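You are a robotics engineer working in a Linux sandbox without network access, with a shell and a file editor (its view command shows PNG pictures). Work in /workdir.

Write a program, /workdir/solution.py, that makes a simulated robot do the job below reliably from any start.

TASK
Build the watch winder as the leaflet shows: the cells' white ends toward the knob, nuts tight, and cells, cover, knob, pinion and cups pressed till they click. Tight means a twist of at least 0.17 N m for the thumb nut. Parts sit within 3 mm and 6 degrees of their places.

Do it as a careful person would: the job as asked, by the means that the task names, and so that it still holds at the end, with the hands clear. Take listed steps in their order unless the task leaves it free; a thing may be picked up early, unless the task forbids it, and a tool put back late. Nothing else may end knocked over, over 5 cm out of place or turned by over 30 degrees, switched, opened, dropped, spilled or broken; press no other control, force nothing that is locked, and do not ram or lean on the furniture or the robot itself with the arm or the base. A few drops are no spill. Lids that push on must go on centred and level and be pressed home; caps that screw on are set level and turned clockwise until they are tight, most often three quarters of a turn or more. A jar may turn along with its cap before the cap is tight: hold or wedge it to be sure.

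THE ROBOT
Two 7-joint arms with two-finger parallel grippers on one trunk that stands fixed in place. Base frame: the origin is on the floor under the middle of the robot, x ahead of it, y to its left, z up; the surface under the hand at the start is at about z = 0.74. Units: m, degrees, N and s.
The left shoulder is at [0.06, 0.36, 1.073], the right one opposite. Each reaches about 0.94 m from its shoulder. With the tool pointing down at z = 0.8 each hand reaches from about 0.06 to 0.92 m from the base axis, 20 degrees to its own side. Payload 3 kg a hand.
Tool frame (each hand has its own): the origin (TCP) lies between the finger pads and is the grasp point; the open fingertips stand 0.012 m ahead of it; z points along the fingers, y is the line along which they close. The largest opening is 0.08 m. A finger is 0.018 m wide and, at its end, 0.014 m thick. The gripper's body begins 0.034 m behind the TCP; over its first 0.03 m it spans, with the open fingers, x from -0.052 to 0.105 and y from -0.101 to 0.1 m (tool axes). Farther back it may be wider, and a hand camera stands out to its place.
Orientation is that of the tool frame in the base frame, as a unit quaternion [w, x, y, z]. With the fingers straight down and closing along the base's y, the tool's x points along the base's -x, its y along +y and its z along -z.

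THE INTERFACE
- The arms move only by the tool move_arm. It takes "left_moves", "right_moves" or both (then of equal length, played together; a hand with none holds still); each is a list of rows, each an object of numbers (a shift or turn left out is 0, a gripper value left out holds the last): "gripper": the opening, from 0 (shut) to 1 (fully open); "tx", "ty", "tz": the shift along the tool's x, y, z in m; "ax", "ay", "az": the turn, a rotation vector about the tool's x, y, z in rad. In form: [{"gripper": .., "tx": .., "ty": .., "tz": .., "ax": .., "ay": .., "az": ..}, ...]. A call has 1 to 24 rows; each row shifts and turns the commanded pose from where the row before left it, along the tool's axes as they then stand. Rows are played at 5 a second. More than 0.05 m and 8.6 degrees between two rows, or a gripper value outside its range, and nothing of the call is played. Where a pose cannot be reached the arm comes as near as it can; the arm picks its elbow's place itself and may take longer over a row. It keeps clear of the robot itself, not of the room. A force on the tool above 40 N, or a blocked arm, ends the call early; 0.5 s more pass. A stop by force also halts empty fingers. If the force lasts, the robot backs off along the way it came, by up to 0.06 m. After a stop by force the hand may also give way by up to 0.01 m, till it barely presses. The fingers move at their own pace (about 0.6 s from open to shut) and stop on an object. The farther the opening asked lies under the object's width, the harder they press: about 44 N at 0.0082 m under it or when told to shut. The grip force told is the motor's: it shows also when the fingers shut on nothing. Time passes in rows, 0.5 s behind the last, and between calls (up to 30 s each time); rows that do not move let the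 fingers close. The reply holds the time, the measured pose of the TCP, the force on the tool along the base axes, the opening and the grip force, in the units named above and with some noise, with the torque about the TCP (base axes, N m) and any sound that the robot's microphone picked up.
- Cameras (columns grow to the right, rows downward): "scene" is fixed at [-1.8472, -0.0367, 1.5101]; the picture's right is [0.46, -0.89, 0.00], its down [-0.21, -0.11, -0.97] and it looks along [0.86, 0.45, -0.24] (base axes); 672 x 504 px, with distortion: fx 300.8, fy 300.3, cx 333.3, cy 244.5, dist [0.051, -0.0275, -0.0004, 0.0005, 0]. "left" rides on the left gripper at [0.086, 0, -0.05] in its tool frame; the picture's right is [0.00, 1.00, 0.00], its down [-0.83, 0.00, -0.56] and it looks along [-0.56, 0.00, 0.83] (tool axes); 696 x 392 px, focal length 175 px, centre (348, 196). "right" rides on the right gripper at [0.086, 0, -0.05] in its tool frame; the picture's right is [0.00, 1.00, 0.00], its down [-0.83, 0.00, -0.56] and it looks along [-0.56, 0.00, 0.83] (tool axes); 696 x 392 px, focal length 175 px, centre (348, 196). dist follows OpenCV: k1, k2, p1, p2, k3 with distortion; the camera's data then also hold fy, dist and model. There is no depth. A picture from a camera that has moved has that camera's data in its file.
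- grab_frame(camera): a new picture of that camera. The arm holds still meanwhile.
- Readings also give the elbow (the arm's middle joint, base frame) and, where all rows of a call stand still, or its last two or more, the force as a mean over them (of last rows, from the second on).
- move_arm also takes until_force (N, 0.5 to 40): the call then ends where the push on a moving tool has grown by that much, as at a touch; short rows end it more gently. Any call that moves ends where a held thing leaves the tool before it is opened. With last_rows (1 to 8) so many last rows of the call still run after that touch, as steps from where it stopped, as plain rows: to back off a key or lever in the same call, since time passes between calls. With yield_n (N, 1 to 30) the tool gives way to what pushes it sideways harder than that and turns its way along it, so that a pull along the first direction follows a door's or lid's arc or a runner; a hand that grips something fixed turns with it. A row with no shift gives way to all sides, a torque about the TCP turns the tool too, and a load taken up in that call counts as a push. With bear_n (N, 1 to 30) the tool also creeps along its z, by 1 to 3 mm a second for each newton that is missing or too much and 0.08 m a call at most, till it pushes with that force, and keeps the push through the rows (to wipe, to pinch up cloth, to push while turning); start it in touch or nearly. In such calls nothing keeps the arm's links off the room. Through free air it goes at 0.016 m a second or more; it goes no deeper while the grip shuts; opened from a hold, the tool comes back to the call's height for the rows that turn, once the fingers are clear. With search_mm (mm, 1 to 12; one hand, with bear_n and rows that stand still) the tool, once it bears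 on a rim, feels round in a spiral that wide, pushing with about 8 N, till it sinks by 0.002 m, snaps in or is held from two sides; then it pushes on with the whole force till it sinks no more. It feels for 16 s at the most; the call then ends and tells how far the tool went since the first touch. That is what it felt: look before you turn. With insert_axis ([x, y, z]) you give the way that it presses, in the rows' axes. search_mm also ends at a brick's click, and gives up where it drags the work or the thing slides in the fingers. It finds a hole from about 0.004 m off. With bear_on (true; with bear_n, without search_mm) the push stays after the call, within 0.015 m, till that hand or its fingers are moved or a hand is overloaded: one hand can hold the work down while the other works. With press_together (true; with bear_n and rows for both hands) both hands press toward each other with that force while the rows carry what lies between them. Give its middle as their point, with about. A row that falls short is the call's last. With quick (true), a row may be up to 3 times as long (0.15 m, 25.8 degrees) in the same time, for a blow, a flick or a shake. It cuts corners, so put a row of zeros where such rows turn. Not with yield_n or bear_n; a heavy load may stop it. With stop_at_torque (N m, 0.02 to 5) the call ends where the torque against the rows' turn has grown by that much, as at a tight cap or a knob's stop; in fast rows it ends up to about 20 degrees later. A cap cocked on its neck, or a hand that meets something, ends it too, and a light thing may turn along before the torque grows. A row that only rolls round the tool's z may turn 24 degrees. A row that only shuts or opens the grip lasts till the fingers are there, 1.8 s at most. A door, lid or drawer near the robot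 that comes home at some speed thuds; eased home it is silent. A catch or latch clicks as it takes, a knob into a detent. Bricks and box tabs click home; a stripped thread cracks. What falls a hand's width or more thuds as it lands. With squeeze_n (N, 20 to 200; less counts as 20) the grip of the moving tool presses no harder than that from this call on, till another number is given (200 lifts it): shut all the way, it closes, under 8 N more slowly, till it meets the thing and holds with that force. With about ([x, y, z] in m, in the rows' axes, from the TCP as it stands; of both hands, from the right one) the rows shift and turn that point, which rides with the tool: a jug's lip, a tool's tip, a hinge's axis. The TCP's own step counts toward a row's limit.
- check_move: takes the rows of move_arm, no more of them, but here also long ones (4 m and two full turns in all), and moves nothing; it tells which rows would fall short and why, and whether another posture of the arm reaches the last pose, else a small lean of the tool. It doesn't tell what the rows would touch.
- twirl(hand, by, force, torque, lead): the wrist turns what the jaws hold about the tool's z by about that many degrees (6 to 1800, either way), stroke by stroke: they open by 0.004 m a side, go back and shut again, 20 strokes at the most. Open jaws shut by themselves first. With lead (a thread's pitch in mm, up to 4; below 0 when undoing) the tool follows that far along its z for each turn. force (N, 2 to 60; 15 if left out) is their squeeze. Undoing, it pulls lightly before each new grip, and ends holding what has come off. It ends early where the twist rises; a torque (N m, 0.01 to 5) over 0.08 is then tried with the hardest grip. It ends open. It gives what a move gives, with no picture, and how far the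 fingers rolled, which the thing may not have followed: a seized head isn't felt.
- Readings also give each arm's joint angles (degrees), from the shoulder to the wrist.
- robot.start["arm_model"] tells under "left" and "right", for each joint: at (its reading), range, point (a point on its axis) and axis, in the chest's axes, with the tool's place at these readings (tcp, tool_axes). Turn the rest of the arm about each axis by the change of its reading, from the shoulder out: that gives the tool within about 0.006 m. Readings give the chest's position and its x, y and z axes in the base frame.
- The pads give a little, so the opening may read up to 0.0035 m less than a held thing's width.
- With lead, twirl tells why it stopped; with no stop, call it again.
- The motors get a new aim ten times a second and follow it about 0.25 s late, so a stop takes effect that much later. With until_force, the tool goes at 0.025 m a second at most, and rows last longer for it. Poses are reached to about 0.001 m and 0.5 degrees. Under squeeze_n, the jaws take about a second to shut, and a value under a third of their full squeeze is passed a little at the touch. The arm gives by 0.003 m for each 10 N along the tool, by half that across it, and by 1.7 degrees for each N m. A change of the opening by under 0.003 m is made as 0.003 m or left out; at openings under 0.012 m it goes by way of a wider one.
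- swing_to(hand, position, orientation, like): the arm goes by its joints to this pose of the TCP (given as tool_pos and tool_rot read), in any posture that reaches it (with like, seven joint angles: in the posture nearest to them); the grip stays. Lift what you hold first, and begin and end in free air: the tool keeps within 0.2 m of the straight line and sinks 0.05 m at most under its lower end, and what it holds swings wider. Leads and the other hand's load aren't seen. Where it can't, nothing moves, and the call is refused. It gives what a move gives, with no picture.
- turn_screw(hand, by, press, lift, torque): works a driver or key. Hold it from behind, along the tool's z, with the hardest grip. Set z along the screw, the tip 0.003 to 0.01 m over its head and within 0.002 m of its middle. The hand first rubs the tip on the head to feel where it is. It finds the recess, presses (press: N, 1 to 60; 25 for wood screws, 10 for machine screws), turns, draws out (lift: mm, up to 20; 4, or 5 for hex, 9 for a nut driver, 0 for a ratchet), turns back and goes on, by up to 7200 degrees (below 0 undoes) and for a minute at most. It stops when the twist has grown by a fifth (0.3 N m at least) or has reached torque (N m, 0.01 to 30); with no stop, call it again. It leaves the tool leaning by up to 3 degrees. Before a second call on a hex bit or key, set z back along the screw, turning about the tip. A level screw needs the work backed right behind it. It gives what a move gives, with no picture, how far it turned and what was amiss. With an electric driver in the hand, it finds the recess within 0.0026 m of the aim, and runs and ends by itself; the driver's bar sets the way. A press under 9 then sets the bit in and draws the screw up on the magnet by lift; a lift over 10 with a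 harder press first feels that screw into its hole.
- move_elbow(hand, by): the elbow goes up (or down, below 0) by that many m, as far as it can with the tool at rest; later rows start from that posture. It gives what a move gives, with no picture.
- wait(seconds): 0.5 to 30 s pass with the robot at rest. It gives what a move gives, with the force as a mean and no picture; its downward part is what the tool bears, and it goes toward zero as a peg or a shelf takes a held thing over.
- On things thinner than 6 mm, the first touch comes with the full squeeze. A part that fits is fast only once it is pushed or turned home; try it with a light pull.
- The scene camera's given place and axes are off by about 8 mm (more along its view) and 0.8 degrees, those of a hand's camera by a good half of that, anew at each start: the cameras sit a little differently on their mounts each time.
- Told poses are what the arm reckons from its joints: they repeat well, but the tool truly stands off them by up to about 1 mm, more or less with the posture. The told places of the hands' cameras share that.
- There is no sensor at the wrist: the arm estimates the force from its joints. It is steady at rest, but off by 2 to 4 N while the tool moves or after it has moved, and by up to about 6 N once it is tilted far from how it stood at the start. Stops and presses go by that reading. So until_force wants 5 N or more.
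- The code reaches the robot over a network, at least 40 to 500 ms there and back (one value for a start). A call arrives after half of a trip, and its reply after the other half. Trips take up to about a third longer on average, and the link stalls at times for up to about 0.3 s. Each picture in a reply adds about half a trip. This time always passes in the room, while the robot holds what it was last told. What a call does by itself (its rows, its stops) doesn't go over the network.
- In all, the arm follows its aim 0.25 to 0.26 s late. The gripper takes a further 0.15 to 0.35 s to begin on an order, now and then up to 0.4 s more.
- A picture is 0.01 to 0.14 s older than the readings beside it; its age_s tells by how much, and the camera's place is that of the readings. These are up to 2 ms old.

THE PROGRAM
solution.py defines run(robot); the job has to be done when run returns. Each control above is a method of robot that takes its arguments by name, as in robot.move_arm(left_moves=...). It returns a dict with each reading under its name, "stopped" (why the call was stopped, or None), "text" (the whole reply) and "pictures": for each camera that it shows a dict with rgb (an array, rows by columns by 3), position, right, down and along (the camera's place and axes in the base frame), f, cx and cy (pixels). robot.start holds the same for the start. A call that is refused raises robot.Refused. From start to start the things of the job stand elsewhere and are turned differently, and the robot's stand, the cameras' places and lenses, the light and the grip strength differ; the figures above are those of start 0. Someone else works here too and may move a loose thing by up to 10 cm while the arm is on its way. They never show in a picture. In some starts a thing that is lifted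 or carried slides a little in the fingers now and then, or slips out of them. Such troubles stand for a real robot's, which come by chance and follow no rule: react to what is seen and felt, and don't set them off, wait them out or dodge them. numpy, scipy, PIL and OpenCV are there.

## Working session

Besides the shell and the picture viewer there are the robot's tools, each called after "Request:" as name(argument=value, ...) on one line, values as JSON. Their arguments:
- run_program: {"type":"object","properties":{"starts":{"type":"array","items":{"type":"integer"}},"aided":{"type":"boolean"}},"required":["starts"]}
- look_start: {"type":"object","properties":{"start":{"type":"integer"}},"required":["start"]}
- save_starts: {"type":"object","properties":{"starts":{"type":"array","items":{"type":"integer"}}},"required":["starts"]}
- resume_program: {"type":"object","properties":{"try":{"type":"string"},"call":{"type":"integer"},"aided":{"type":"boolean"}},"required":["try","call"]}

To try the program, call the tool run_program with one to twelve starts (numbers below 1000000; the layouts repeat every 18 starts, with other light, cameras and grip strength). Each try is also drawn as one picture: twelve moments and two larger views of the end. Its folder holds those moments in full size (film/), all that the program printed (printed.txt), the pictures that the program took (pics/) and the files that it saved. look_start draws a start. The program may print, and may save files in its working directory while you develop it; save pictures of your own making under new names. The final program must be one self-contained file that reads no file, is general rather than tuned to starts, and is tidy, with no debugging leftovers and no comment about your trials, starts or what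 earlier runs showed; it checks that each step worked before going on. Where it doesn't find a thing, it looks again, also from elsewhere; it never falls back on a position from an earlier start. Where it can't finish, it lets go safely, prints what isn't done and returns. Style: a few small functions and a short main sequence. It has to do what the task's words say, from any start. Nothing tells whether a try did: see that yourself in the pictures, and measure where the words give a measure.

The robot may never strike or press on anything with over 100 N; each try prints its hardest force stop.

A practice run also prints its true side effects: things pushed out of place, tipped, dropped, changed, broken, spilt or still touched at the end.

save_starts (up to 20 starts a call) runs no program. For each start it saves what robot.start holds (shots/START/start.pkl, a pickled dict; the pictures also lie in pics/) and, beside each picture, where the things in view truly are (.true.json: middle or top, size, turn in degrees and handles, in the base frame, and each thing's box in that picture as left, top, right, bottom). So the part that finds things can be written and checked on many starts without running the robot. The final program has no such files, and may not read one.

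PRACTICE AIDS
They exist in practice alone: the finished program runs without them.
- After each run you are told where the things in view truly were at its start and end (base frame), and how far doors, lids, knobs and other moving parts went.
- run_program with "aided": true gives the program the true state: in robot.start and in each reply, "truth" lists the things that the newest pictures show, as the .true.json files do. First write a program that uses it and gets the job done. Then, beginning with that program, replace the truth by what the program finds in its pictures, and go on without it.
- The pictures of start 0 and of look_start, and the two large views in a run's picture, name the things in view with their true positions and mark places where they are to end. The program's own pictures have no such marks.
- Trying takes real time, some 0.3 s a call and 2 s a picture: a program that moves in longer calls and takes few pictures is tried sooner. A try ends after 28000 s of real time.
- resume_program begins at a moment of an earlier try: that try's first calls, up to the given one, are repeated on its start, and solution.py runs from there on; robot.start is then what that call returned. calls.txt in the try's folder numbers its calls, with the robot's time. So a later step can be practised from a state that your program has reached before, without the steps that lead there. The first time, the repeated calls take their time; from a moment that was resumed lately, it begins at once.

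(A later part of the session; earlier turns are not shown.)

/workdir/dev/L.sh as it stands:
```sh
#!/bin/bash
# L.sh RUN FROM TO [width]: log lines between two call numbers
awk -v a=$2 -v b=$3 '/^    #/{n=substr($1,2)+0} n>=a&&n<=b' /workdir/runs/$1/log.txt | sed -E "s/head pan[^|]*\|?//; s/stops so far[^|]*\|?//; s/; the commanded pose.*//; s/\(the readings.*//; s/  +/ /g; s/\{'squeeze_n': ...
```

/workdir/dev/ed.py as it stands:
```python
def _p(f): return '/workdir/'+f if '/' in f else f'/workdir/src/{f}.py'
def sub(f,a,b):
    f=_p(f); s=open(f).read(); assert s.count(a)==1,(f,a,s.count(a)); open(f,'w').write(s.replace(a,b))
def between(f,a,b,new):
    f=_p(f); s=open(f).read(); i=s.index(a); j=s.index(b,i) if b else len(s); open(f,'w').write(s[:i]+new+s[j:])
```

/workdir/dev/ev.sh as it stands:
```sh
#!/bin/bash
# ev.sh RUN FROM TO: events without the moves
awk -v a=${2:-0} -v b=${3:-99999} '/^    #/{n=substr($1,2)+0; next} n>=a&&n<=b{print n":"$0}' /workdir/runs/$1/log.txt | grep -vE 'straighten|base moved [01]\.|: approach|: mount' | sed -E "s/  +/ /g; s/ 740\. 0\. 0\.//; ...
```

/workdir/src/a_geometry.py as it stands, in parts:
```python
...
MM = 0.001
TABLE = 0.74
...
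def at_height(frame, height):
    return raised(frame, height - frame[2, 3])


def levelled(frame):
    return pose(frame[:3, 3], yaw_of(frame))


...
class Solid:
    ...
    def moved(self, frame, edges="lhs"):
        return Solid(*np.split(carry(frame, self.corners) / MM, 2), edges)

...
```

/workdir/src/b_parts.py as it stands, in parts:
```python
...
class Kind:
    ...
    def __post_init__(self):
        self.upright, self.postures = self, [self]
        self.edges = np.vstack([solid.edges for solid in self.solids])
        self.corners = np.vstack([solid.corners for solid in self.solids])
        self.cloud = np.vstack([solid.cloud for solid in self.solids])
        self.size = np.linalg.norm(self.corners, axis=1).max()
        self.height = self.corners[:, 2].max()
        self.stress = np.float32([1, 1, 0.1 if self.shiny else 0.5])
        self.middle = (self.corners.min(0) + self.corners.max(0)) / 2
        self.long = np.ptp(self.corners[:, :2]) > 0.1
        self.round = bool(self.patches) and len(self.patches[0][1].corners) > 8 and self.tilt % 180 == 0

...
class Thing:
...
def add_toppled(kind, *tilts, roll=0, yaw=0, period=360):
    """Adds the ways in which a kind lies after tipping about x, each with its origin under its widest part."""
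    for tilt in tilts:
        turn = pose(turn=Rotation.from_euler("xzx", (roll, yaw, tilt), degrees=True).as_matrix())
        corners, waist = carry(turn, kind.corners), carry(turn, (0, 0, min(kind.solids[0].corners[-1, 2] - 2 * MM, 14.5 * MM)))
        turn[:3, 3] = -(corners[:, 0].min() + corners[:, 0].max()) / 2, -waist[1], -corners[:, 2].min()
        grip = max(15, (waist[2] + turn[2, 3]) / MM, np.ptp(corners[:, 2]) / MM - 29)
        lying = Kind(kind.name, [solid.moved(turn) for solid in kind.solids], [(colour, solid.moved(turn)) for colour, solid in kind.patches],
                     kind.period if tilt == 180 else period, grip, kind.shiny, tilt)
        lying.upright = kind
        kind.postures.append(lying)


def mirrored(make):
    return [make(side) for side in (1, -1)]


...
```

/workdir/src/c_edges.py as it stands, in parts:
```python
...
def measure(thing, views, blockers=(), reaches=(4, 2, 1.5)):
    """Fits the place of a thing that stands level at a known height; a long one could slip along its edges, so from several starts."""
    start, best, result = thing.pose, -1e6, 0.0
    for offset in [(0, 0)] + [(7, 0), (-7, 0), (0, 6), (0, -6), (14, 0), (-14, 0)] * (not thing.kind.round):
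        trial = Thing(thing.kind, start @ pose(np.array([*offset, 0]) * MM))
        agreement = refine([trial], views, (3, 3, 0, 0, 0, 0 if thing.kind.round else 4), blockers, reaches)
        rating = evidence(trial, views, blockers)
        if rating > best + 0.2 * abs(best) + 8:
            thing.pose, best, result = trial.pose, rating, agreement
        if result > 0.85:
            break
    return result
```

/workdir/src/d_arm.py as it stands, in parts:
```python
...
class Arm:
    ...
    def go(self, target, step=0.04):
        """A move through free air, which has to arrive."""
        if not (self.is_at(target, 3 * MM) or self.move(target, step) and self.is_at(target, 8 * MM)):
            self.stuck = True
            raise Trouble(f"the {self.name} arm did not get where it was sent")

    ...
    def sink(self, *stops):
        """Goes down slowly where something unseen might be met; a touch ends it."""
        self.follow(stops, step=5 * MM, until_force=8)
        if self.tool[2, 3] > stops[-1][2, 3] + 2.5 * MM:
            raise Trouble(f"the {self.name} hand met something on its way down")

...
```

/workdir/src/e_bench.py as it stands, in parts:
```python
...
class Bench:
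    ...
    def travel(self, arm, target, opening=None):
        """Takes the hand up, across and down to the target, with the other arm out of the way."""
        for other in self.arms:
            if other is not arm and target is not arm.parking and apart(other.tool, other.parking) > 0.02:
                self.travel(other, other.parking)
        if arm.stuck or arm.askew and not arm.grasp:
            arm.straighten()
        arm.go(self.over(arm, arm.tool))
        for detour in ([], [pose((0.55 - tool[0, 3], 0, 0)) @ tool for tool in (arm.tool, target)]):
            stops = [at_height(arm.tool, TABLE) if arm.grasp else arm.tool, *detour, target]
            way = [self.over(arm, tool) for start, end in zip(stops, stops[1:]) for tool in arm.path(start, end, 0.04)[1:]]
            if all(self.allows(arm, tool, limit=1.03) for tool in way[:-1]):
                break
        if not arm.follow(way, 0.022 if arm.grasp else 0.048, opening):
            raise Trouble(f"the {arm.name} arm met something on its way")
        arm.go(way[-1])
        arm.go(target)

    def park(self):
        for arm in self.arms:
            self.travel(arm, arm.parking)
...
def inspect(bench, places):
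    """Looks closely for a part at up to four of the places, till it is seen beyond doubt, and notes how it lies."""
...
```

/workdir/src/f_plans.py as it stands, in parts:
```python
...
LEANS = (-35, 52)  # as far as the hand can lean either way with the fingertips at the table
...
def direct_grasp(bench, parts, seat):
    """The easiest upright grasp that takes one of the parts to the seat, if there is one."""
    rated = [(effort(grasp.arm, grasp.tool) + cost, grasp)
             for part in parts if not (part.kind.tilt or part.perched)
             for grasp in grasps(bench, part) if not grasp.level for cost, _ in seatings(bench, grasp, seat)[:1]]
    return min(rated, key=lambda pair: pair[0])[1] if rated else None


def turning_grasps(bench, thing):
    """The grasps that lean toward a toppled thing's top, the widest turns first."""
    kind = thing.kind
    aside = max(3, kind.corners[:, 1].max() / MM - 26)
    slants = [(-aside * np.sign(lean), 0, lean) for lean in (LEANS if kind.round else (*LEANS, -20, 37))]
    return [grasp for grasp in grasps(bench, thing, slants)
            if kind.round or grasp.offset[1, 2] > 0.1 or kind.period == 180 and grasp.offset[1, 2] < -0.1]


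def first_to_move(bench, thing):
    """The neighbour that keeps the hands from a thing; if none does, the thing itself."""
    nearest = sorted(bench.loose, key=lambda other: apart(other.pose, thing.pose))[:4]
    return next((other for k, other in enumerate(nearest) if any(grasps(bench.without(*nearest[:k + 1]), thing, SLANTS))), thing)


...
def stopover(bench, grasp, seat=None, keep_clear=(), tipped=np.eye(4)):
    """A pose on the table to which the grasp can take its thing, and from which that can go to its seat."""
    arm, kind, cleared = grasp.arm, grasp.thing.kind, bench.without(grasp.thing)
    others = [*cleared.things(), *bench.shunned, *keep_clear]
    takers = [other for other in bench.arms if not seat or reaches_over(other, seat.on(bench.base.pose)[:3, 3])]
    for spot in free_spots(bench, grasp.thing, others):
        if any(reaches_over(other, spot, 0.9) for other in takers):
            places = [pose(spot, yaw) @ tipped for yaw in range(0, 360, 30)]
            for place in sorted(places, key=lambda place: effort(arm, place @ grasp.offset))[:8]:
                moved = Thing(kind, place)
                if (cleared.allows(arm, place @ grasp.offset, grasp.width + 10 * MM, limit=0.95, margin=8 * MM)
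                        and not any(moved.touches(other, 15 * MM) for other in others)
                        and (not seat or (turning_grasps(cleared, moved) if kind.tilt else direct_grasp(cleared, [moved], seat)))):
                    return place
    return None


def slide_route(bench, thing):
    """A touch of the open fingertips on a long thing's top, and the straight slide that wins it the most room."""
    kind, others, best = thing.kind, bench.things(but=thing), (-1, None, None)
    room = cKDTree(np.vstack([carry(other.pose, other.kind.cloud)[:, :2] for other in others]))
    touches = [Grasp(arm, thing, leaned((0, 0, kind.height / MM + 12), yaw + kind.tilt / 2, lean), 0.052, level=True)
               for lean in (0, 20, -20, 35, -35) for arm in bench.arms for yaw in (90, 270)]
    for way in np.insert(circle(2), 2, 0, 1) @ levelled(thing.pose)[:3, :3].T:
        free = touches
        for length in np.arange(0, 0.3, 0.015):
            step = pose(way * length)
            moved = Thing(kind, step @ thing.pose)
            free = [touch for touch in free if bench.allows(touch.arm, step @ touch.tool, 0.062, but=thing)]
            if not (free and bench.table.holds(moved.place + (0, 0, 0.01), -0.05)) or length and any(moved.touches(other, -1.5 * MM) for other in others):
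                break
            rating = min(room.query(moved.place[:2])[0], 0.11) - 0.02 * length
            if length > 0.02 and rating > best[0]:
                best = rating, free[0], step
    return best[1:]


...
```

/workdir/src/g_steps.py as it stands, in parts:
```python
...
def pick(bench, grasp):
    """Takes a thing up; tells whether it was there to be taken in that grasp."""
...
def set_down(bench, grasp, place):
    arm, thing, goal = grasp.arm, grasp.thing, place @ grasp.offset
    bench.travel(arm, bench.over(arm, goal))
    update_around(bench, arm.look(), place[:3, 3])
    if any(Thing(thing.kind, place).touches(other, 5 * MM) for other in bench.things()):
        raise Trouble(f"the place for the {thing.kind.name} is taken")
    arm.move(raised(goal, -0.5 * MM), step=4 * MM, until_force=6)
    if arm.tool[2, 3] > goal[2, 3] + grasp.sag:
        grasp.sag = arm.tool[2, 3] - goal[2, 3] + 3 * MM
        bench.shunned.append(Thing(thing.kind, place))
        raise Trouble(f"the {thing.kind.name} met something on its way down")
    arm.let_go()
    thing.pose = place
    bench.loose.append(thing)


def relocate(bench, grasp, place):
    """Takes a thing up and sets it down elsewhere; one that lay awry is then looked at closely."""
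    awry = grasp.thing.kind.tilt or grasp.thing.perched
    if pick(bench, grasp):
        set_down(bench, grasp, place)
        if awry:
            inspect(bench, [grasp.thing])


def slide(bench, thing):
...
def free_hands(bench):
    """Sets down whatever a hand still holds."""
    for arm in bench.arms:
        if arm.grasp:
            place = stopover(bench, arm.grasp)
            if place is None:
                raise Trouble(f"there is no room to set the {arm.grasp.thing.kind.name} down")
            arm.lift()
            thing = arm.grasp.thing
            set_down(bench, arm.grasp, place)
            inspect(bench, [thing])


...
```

View /workdir/pics/a.png

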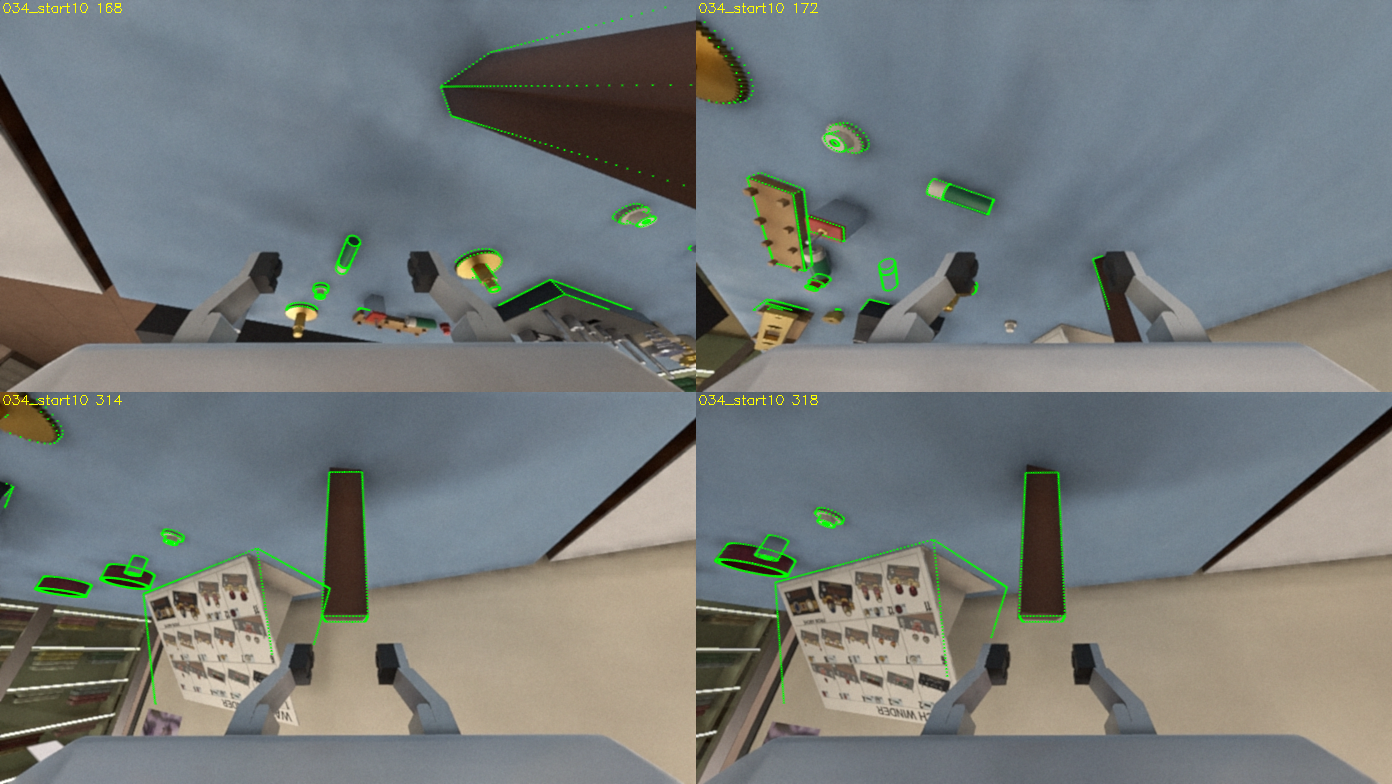

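```bash
cd /workdir/dev; python3 - <<'E'
from ed import *
sub('b_parts','''        self.upright, self.postures = self, [self]
''','''        self.upright, self.turn, self.postures = self, np.eye(4), [self]
''')
sub('b_parts','''        lying.upright = kind
''','''        lying.upright, lying.turn = kind, turn
''')
sub('b_parts','''        self.long = np.ptp(self.corners[:, :2]) > 0.1
''','''        self.long, self.tall = np.ptp(self.corners[:, :2]) > 0.1, self.height > 0.1
''')
sub('b_parts','''def mirrored(''','''def settled(kind, place):
    """How a thing that is let go on the table in this pose comes to rest: in the nearest of its postures."""
    frames = {posture: place @ kind.turn @ np.linalg.inv(posture.turn) for posture in kind.upright.postures}
    posture = max(frames, key=lambda posture: frames[posture][2, 2])
    return Thing(posture, at_height(levelled(frames[posture]), TABLE))


def mirrored(''')
sub('c_edges','0 if thing.kind.round else 4)','0 if thing.kind.round or thing.kind.tall else 4)')
sub('f_plans','(LEANS if kind.round else (*LEANS','(LEANS if kind.round or kind.long else (*LEANS')
sub('f_plans','''                moved = Thing(kind, place)
''','''                moved = settled(kind, place)
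''')
sub('f_plans','''(not seat or (turning_grasps(cleared, moved) if kind.tilt else direct_grasp(cleared, [moved], seat)))):''',
 '''(not (seat or moved.kind.tall) or leads_on(cleared, moved, seat))):''')
sub('f_plans','''def first_to_move(''','''def leads_on(bench, thing, seat):
    """Whether a grasp takes the thing a step further: toward upright, or to its seat."""
    return bool(turning_grasps(bench, thing) if thing.kind.tilt else direct_grasp(bench, [thing], seat))


def first_to_move(''')
sub('g_steps','''    thing.pose = place
    bench.loose.append(thing)
''','''    arm.handled = settled(thing.kind, place)
    bench.loose.append(arm.handled)
''')
between('g_steps','def relocate','def slide','''def relocate(bench, grasp, place):
    """Takes a thing up and sets it down elsewhere. One that lay awry is then looked at closely, unless it now stands on end."""
    if pick(bench, grasp):
        set_down(bench, grasp, place)
        if (grasp.thing.kind.tilt or grasp.thing.perched) and not grasp.arm.handled.kind.tall:
            inspect(bench, [grasp.arm.handled])


''')
sub('g_steps','''            thing = arm.grasp.thing
            set_down(bench, arm.grasp, place)
            inspect(bench, [thing])
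''','''            set_down(bench, arm.grasp, place)
            inspect(bench, [arm.handled])
''')
sub('e_bench','''        arm.go(way[-1])
        arm.go(target)
''','''        arm.go(way[-1])
        if target[2, 3] < way[-1][2, 3] - 5 * MM:
            arm.sink(target)
        arm.go(target)
''')
E
grep -n "def stopover" -A18 ../src/f_plans.py; grep -n "def turnover" -A6 ../src/f_plans.py; cd ..; dev/L.sh 034_start0 176 181 200; dev/ev.sh 034_start9 560 620 150 | head -20;  dev/ev.sh 034_start0 490 530 150
```

```text
102:def stopover(bench, grasp, seat=None, keep_clear=(), tipped=np.eye(4)):
103-    """A pose on the table to which the grasp can take its thing, and from which that can go to its seat."""
104-    arm, kind, cleared = grasp.arm, grasp.thing.kind, bench.without(grasp.thing)
105-    others = [*cleared.things(), *bench.shunned, *keep_clear]
106-    takers = [other for other in bench.arms if not seat or reaches_over(other, seat.on(bench.base.pose)[:3, 3])]
107-    for spot in free_spots(bench, grasp.thing, others):
108-        if any(reaches_over(other, spot, 0.9) for other in takers):
109-            places = [pose(spot, yaw) @ tipped for yaw in range(0, 360, 30)]
110-            for place in sorted(places, key=lambda place: effort(arm, place @ grasp.offset))[:8]:
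111-                moved = settled(kind, place)
112-                if (cleared.allows(arm, place @ grasp.offset, grasp.width + 10 * MM, limit=0.95, margin=8 * MM)
113-                        and not any(moved.touches(other, 15 * MM) for other in others)
114-                        and (not (seat or moved.kind.tall) or leads_on(cleared, moved, seat))):
115-                    return place
116-    return None
117-
118-
119-def slide_route(bench, thing):
120-    """A touch of the open fingertips on a long thing's top, and the straight slide that wins it the most room."""
139:def turnover(bench, grasp):
140-    """A pose on the table at which the hand leans as far as it can the other way, and so stands its toppled thing up."""
141-    tipped = leaned((0, 0, 15), 0, LEANS[int(grasp.offset[2, 0] < 0)]) @ np.linalg.inv(grasp.offset)
142-    return stopover(bench, grasp, tipped=raised(tipped, max(0, -carry(tipped, grasp.thing.kind.corners)[:, 2].min())))
143-
144-
145-def reaches_over(arm, point, limit=0.99):
 #176 look left
 there True cover [633.3 -13.3 740.8 0.6 0.1 161. ] agree 0.98 true [ 0.4 -0.2 -0.8] h 21 dyaw -0 tilt 0
 #177 307.7 l 24{'until_force': 6} [633.8 -13.5 780. ] yaw -109.0 lean 0.3 j [47, 49, -16, 92, 18, 42, -87] F [-2, 0, -1] w 61.8 g 0.0 
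 #178 309.7 l 7{'until_force': 6} [634. -13.9 772.6] yaw -109.0 lean 0.2 j [47, 49, -16, 92, 18, 41, -86] F [-1, 0, 0] w 61.8 g 0.1 stopped in row 7 (left hand): TOUCH
 press() h -0.5 off [ 0.7 -0.6] click False
 #179 314.1 l 19{'bear_n': 14} [689.1 32.9 772.7] yaw -108.8 lean 0.2 j [40, 53, -15, 85, 18, 44, -91] F [-4, -4, 14] w 62.0 g 0.5 
 #180 314.8 l 4 [689.4 33. 773.2] yaw -108.8 lean 0.0 j [40, 53, -15, 85, 17, 44, -91] F [0, -1, 0] w 61.8 g 0.0 stopped in row 1 (left hand): the force on the tool passed its limit at 40 N 
 #181 317.0 l 8 [689.2 32.6 802.4] yaw -108.8 lean 0.2 j [40, 50, -16, 86, 16, 46, -90] F [-1, -1, -2] w 61.8 g 0.2 
572: INSPECT 559 572 cover#3 [690. -461.1] -> cover#1 [685.4 -443.7 740.5 -0.2 0.1 -89.5] true [-0.7 4.6 -0.5] h 125 dyaw 0 tilt 90
577: there False cover#1 [685.6 -442.3 740.5 -0.2 0.1 -83.6] agree 0.88 true [1.2 4.3 -0.5] h 125 dyaw 175 tilt 90
579: there False cover#1 [686. -442.7 740.5 -0.2 0.1 -91.6] agree 0.71 true [0.2 4. -0.5] h 125 dyaw -177 tilt 90
583: there False cover#1 [685.4 -442.4 740.5 -0.2 0.1 -85.1] agree 0.86 true [1. 4.6 -0.5] h 125 dyaw 176 tilt 90
585: there False cover#1 [685.7 -443.3 740.5 -0.2 0.1 -92.9] agree 0.73 true [-0.5 4.3 -0.5] h 125 dyaw -176 tilt 90
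589: there False cover#1 [685.2 -442.9 740.5 -0.2 0.1 -84.6] agree 0.64 true [0.5 4.8 -0.5] h 125 dyaw 176 tilt 90
591: there False cover#1 [685.1 -443.2 740.5 -0.2 0.1 -94.7] agree 0.58 true [-0.6 4.8 -0.5] h 125 dyaw -174 tilt 90
593: there False cover#1 [685.2 -442.6 740.5 -0.2 0.1 -85.9] agree 0.83 true [0.8 4.8 -0.5] h 125 dyaw 177 tilt 90
595: there False cover#1 [685.3 -443.2 740.5 -0.2 0.1 -94.9] agree 0.83 true [-0.6 4.7 -0.5] h 125 dyaw -174 tilt 90
597: there False cover#1 [685. -442.5 740.5 -0.2 0.1 -85. ] agree 0.80 true [1. 4.9 -0.5] h 125 dyaw 176 tilt 90
597: !GAVE UP cover
597:FIT 12 bridge round 0 call 597 real 1122
602: there True bridge [361.7 -109.2 754. 0. 0. 88.2] agree 0.87 true [1.2 -0.3 0. ] h 6 dyaw 1 tilt 0
611: TAKEN true [0.7 0.5 0. ] h 6 dyaw -0 tilt 0
615: FAKE left the tool bridge [428.2 -127.6 797.9 -0.1 -0.1 -91.9]
615:FIT 12 bridge round 1 call 615 real 1140
494: INSPECT 481 494 bridge [494. -283.2] -> bridge [493. -279.7 754.4 0.2 0. 90.8] true [-0.3 0.1 -0.4] h 6 dyaw 0 tilt 0
500: there True bridge [493.3 -279.9 754.4 0.2 0. 90.7] agree 0.97 true [-0.1 0.3 -0.4] h 6 dyaw 0 tilt 0
509: TAKEN true [0.5 -0.1 -0. ] h 6 dyaw 0 tilt 0
510: set_down bridge [585. -325. -30.]
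527: INSPECT 515 527 bridge [585. -325.] -> bridge [585.9 -325.4 742.9 1.1 -1.3 149.6] true [0. -0.5 -2.9] h 11 dyaw -1 tilt 2
```

```bash
cd /workdir && ls && wc -l src/* && cat dev/build.sh
```

```text
dev
pics
runs
shots
solution.py
src
start0
tools_truth.py
truth_all.txt
  142 src/a_geometry.py
  186 src/b_parts.py
  124 src/c_edges.py
  154 src/c_search.py
  140 src/d_arm.py
  261 src/e_bench.py
  187 src/f_plans.py
  319 src/g_steps.py
 1513 total
#!/bin/sh
# build.sh [extra files]: solution.py = src + extras
cd /workdir && cat src/*.py "$@" > solution.py && python3 -c "import ast;ast.parse(open('/workdir/solution.py').read())" && wc -l solution.py
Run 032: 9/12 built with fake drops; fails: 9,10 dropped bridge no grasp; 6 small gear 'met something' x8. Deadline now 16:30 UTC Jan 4
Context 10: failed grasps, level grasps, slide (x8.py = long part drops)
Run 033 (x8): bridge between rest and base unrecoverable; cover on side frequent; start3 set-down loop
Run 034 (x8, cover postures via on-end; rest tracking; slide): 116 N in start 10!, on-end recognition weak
```

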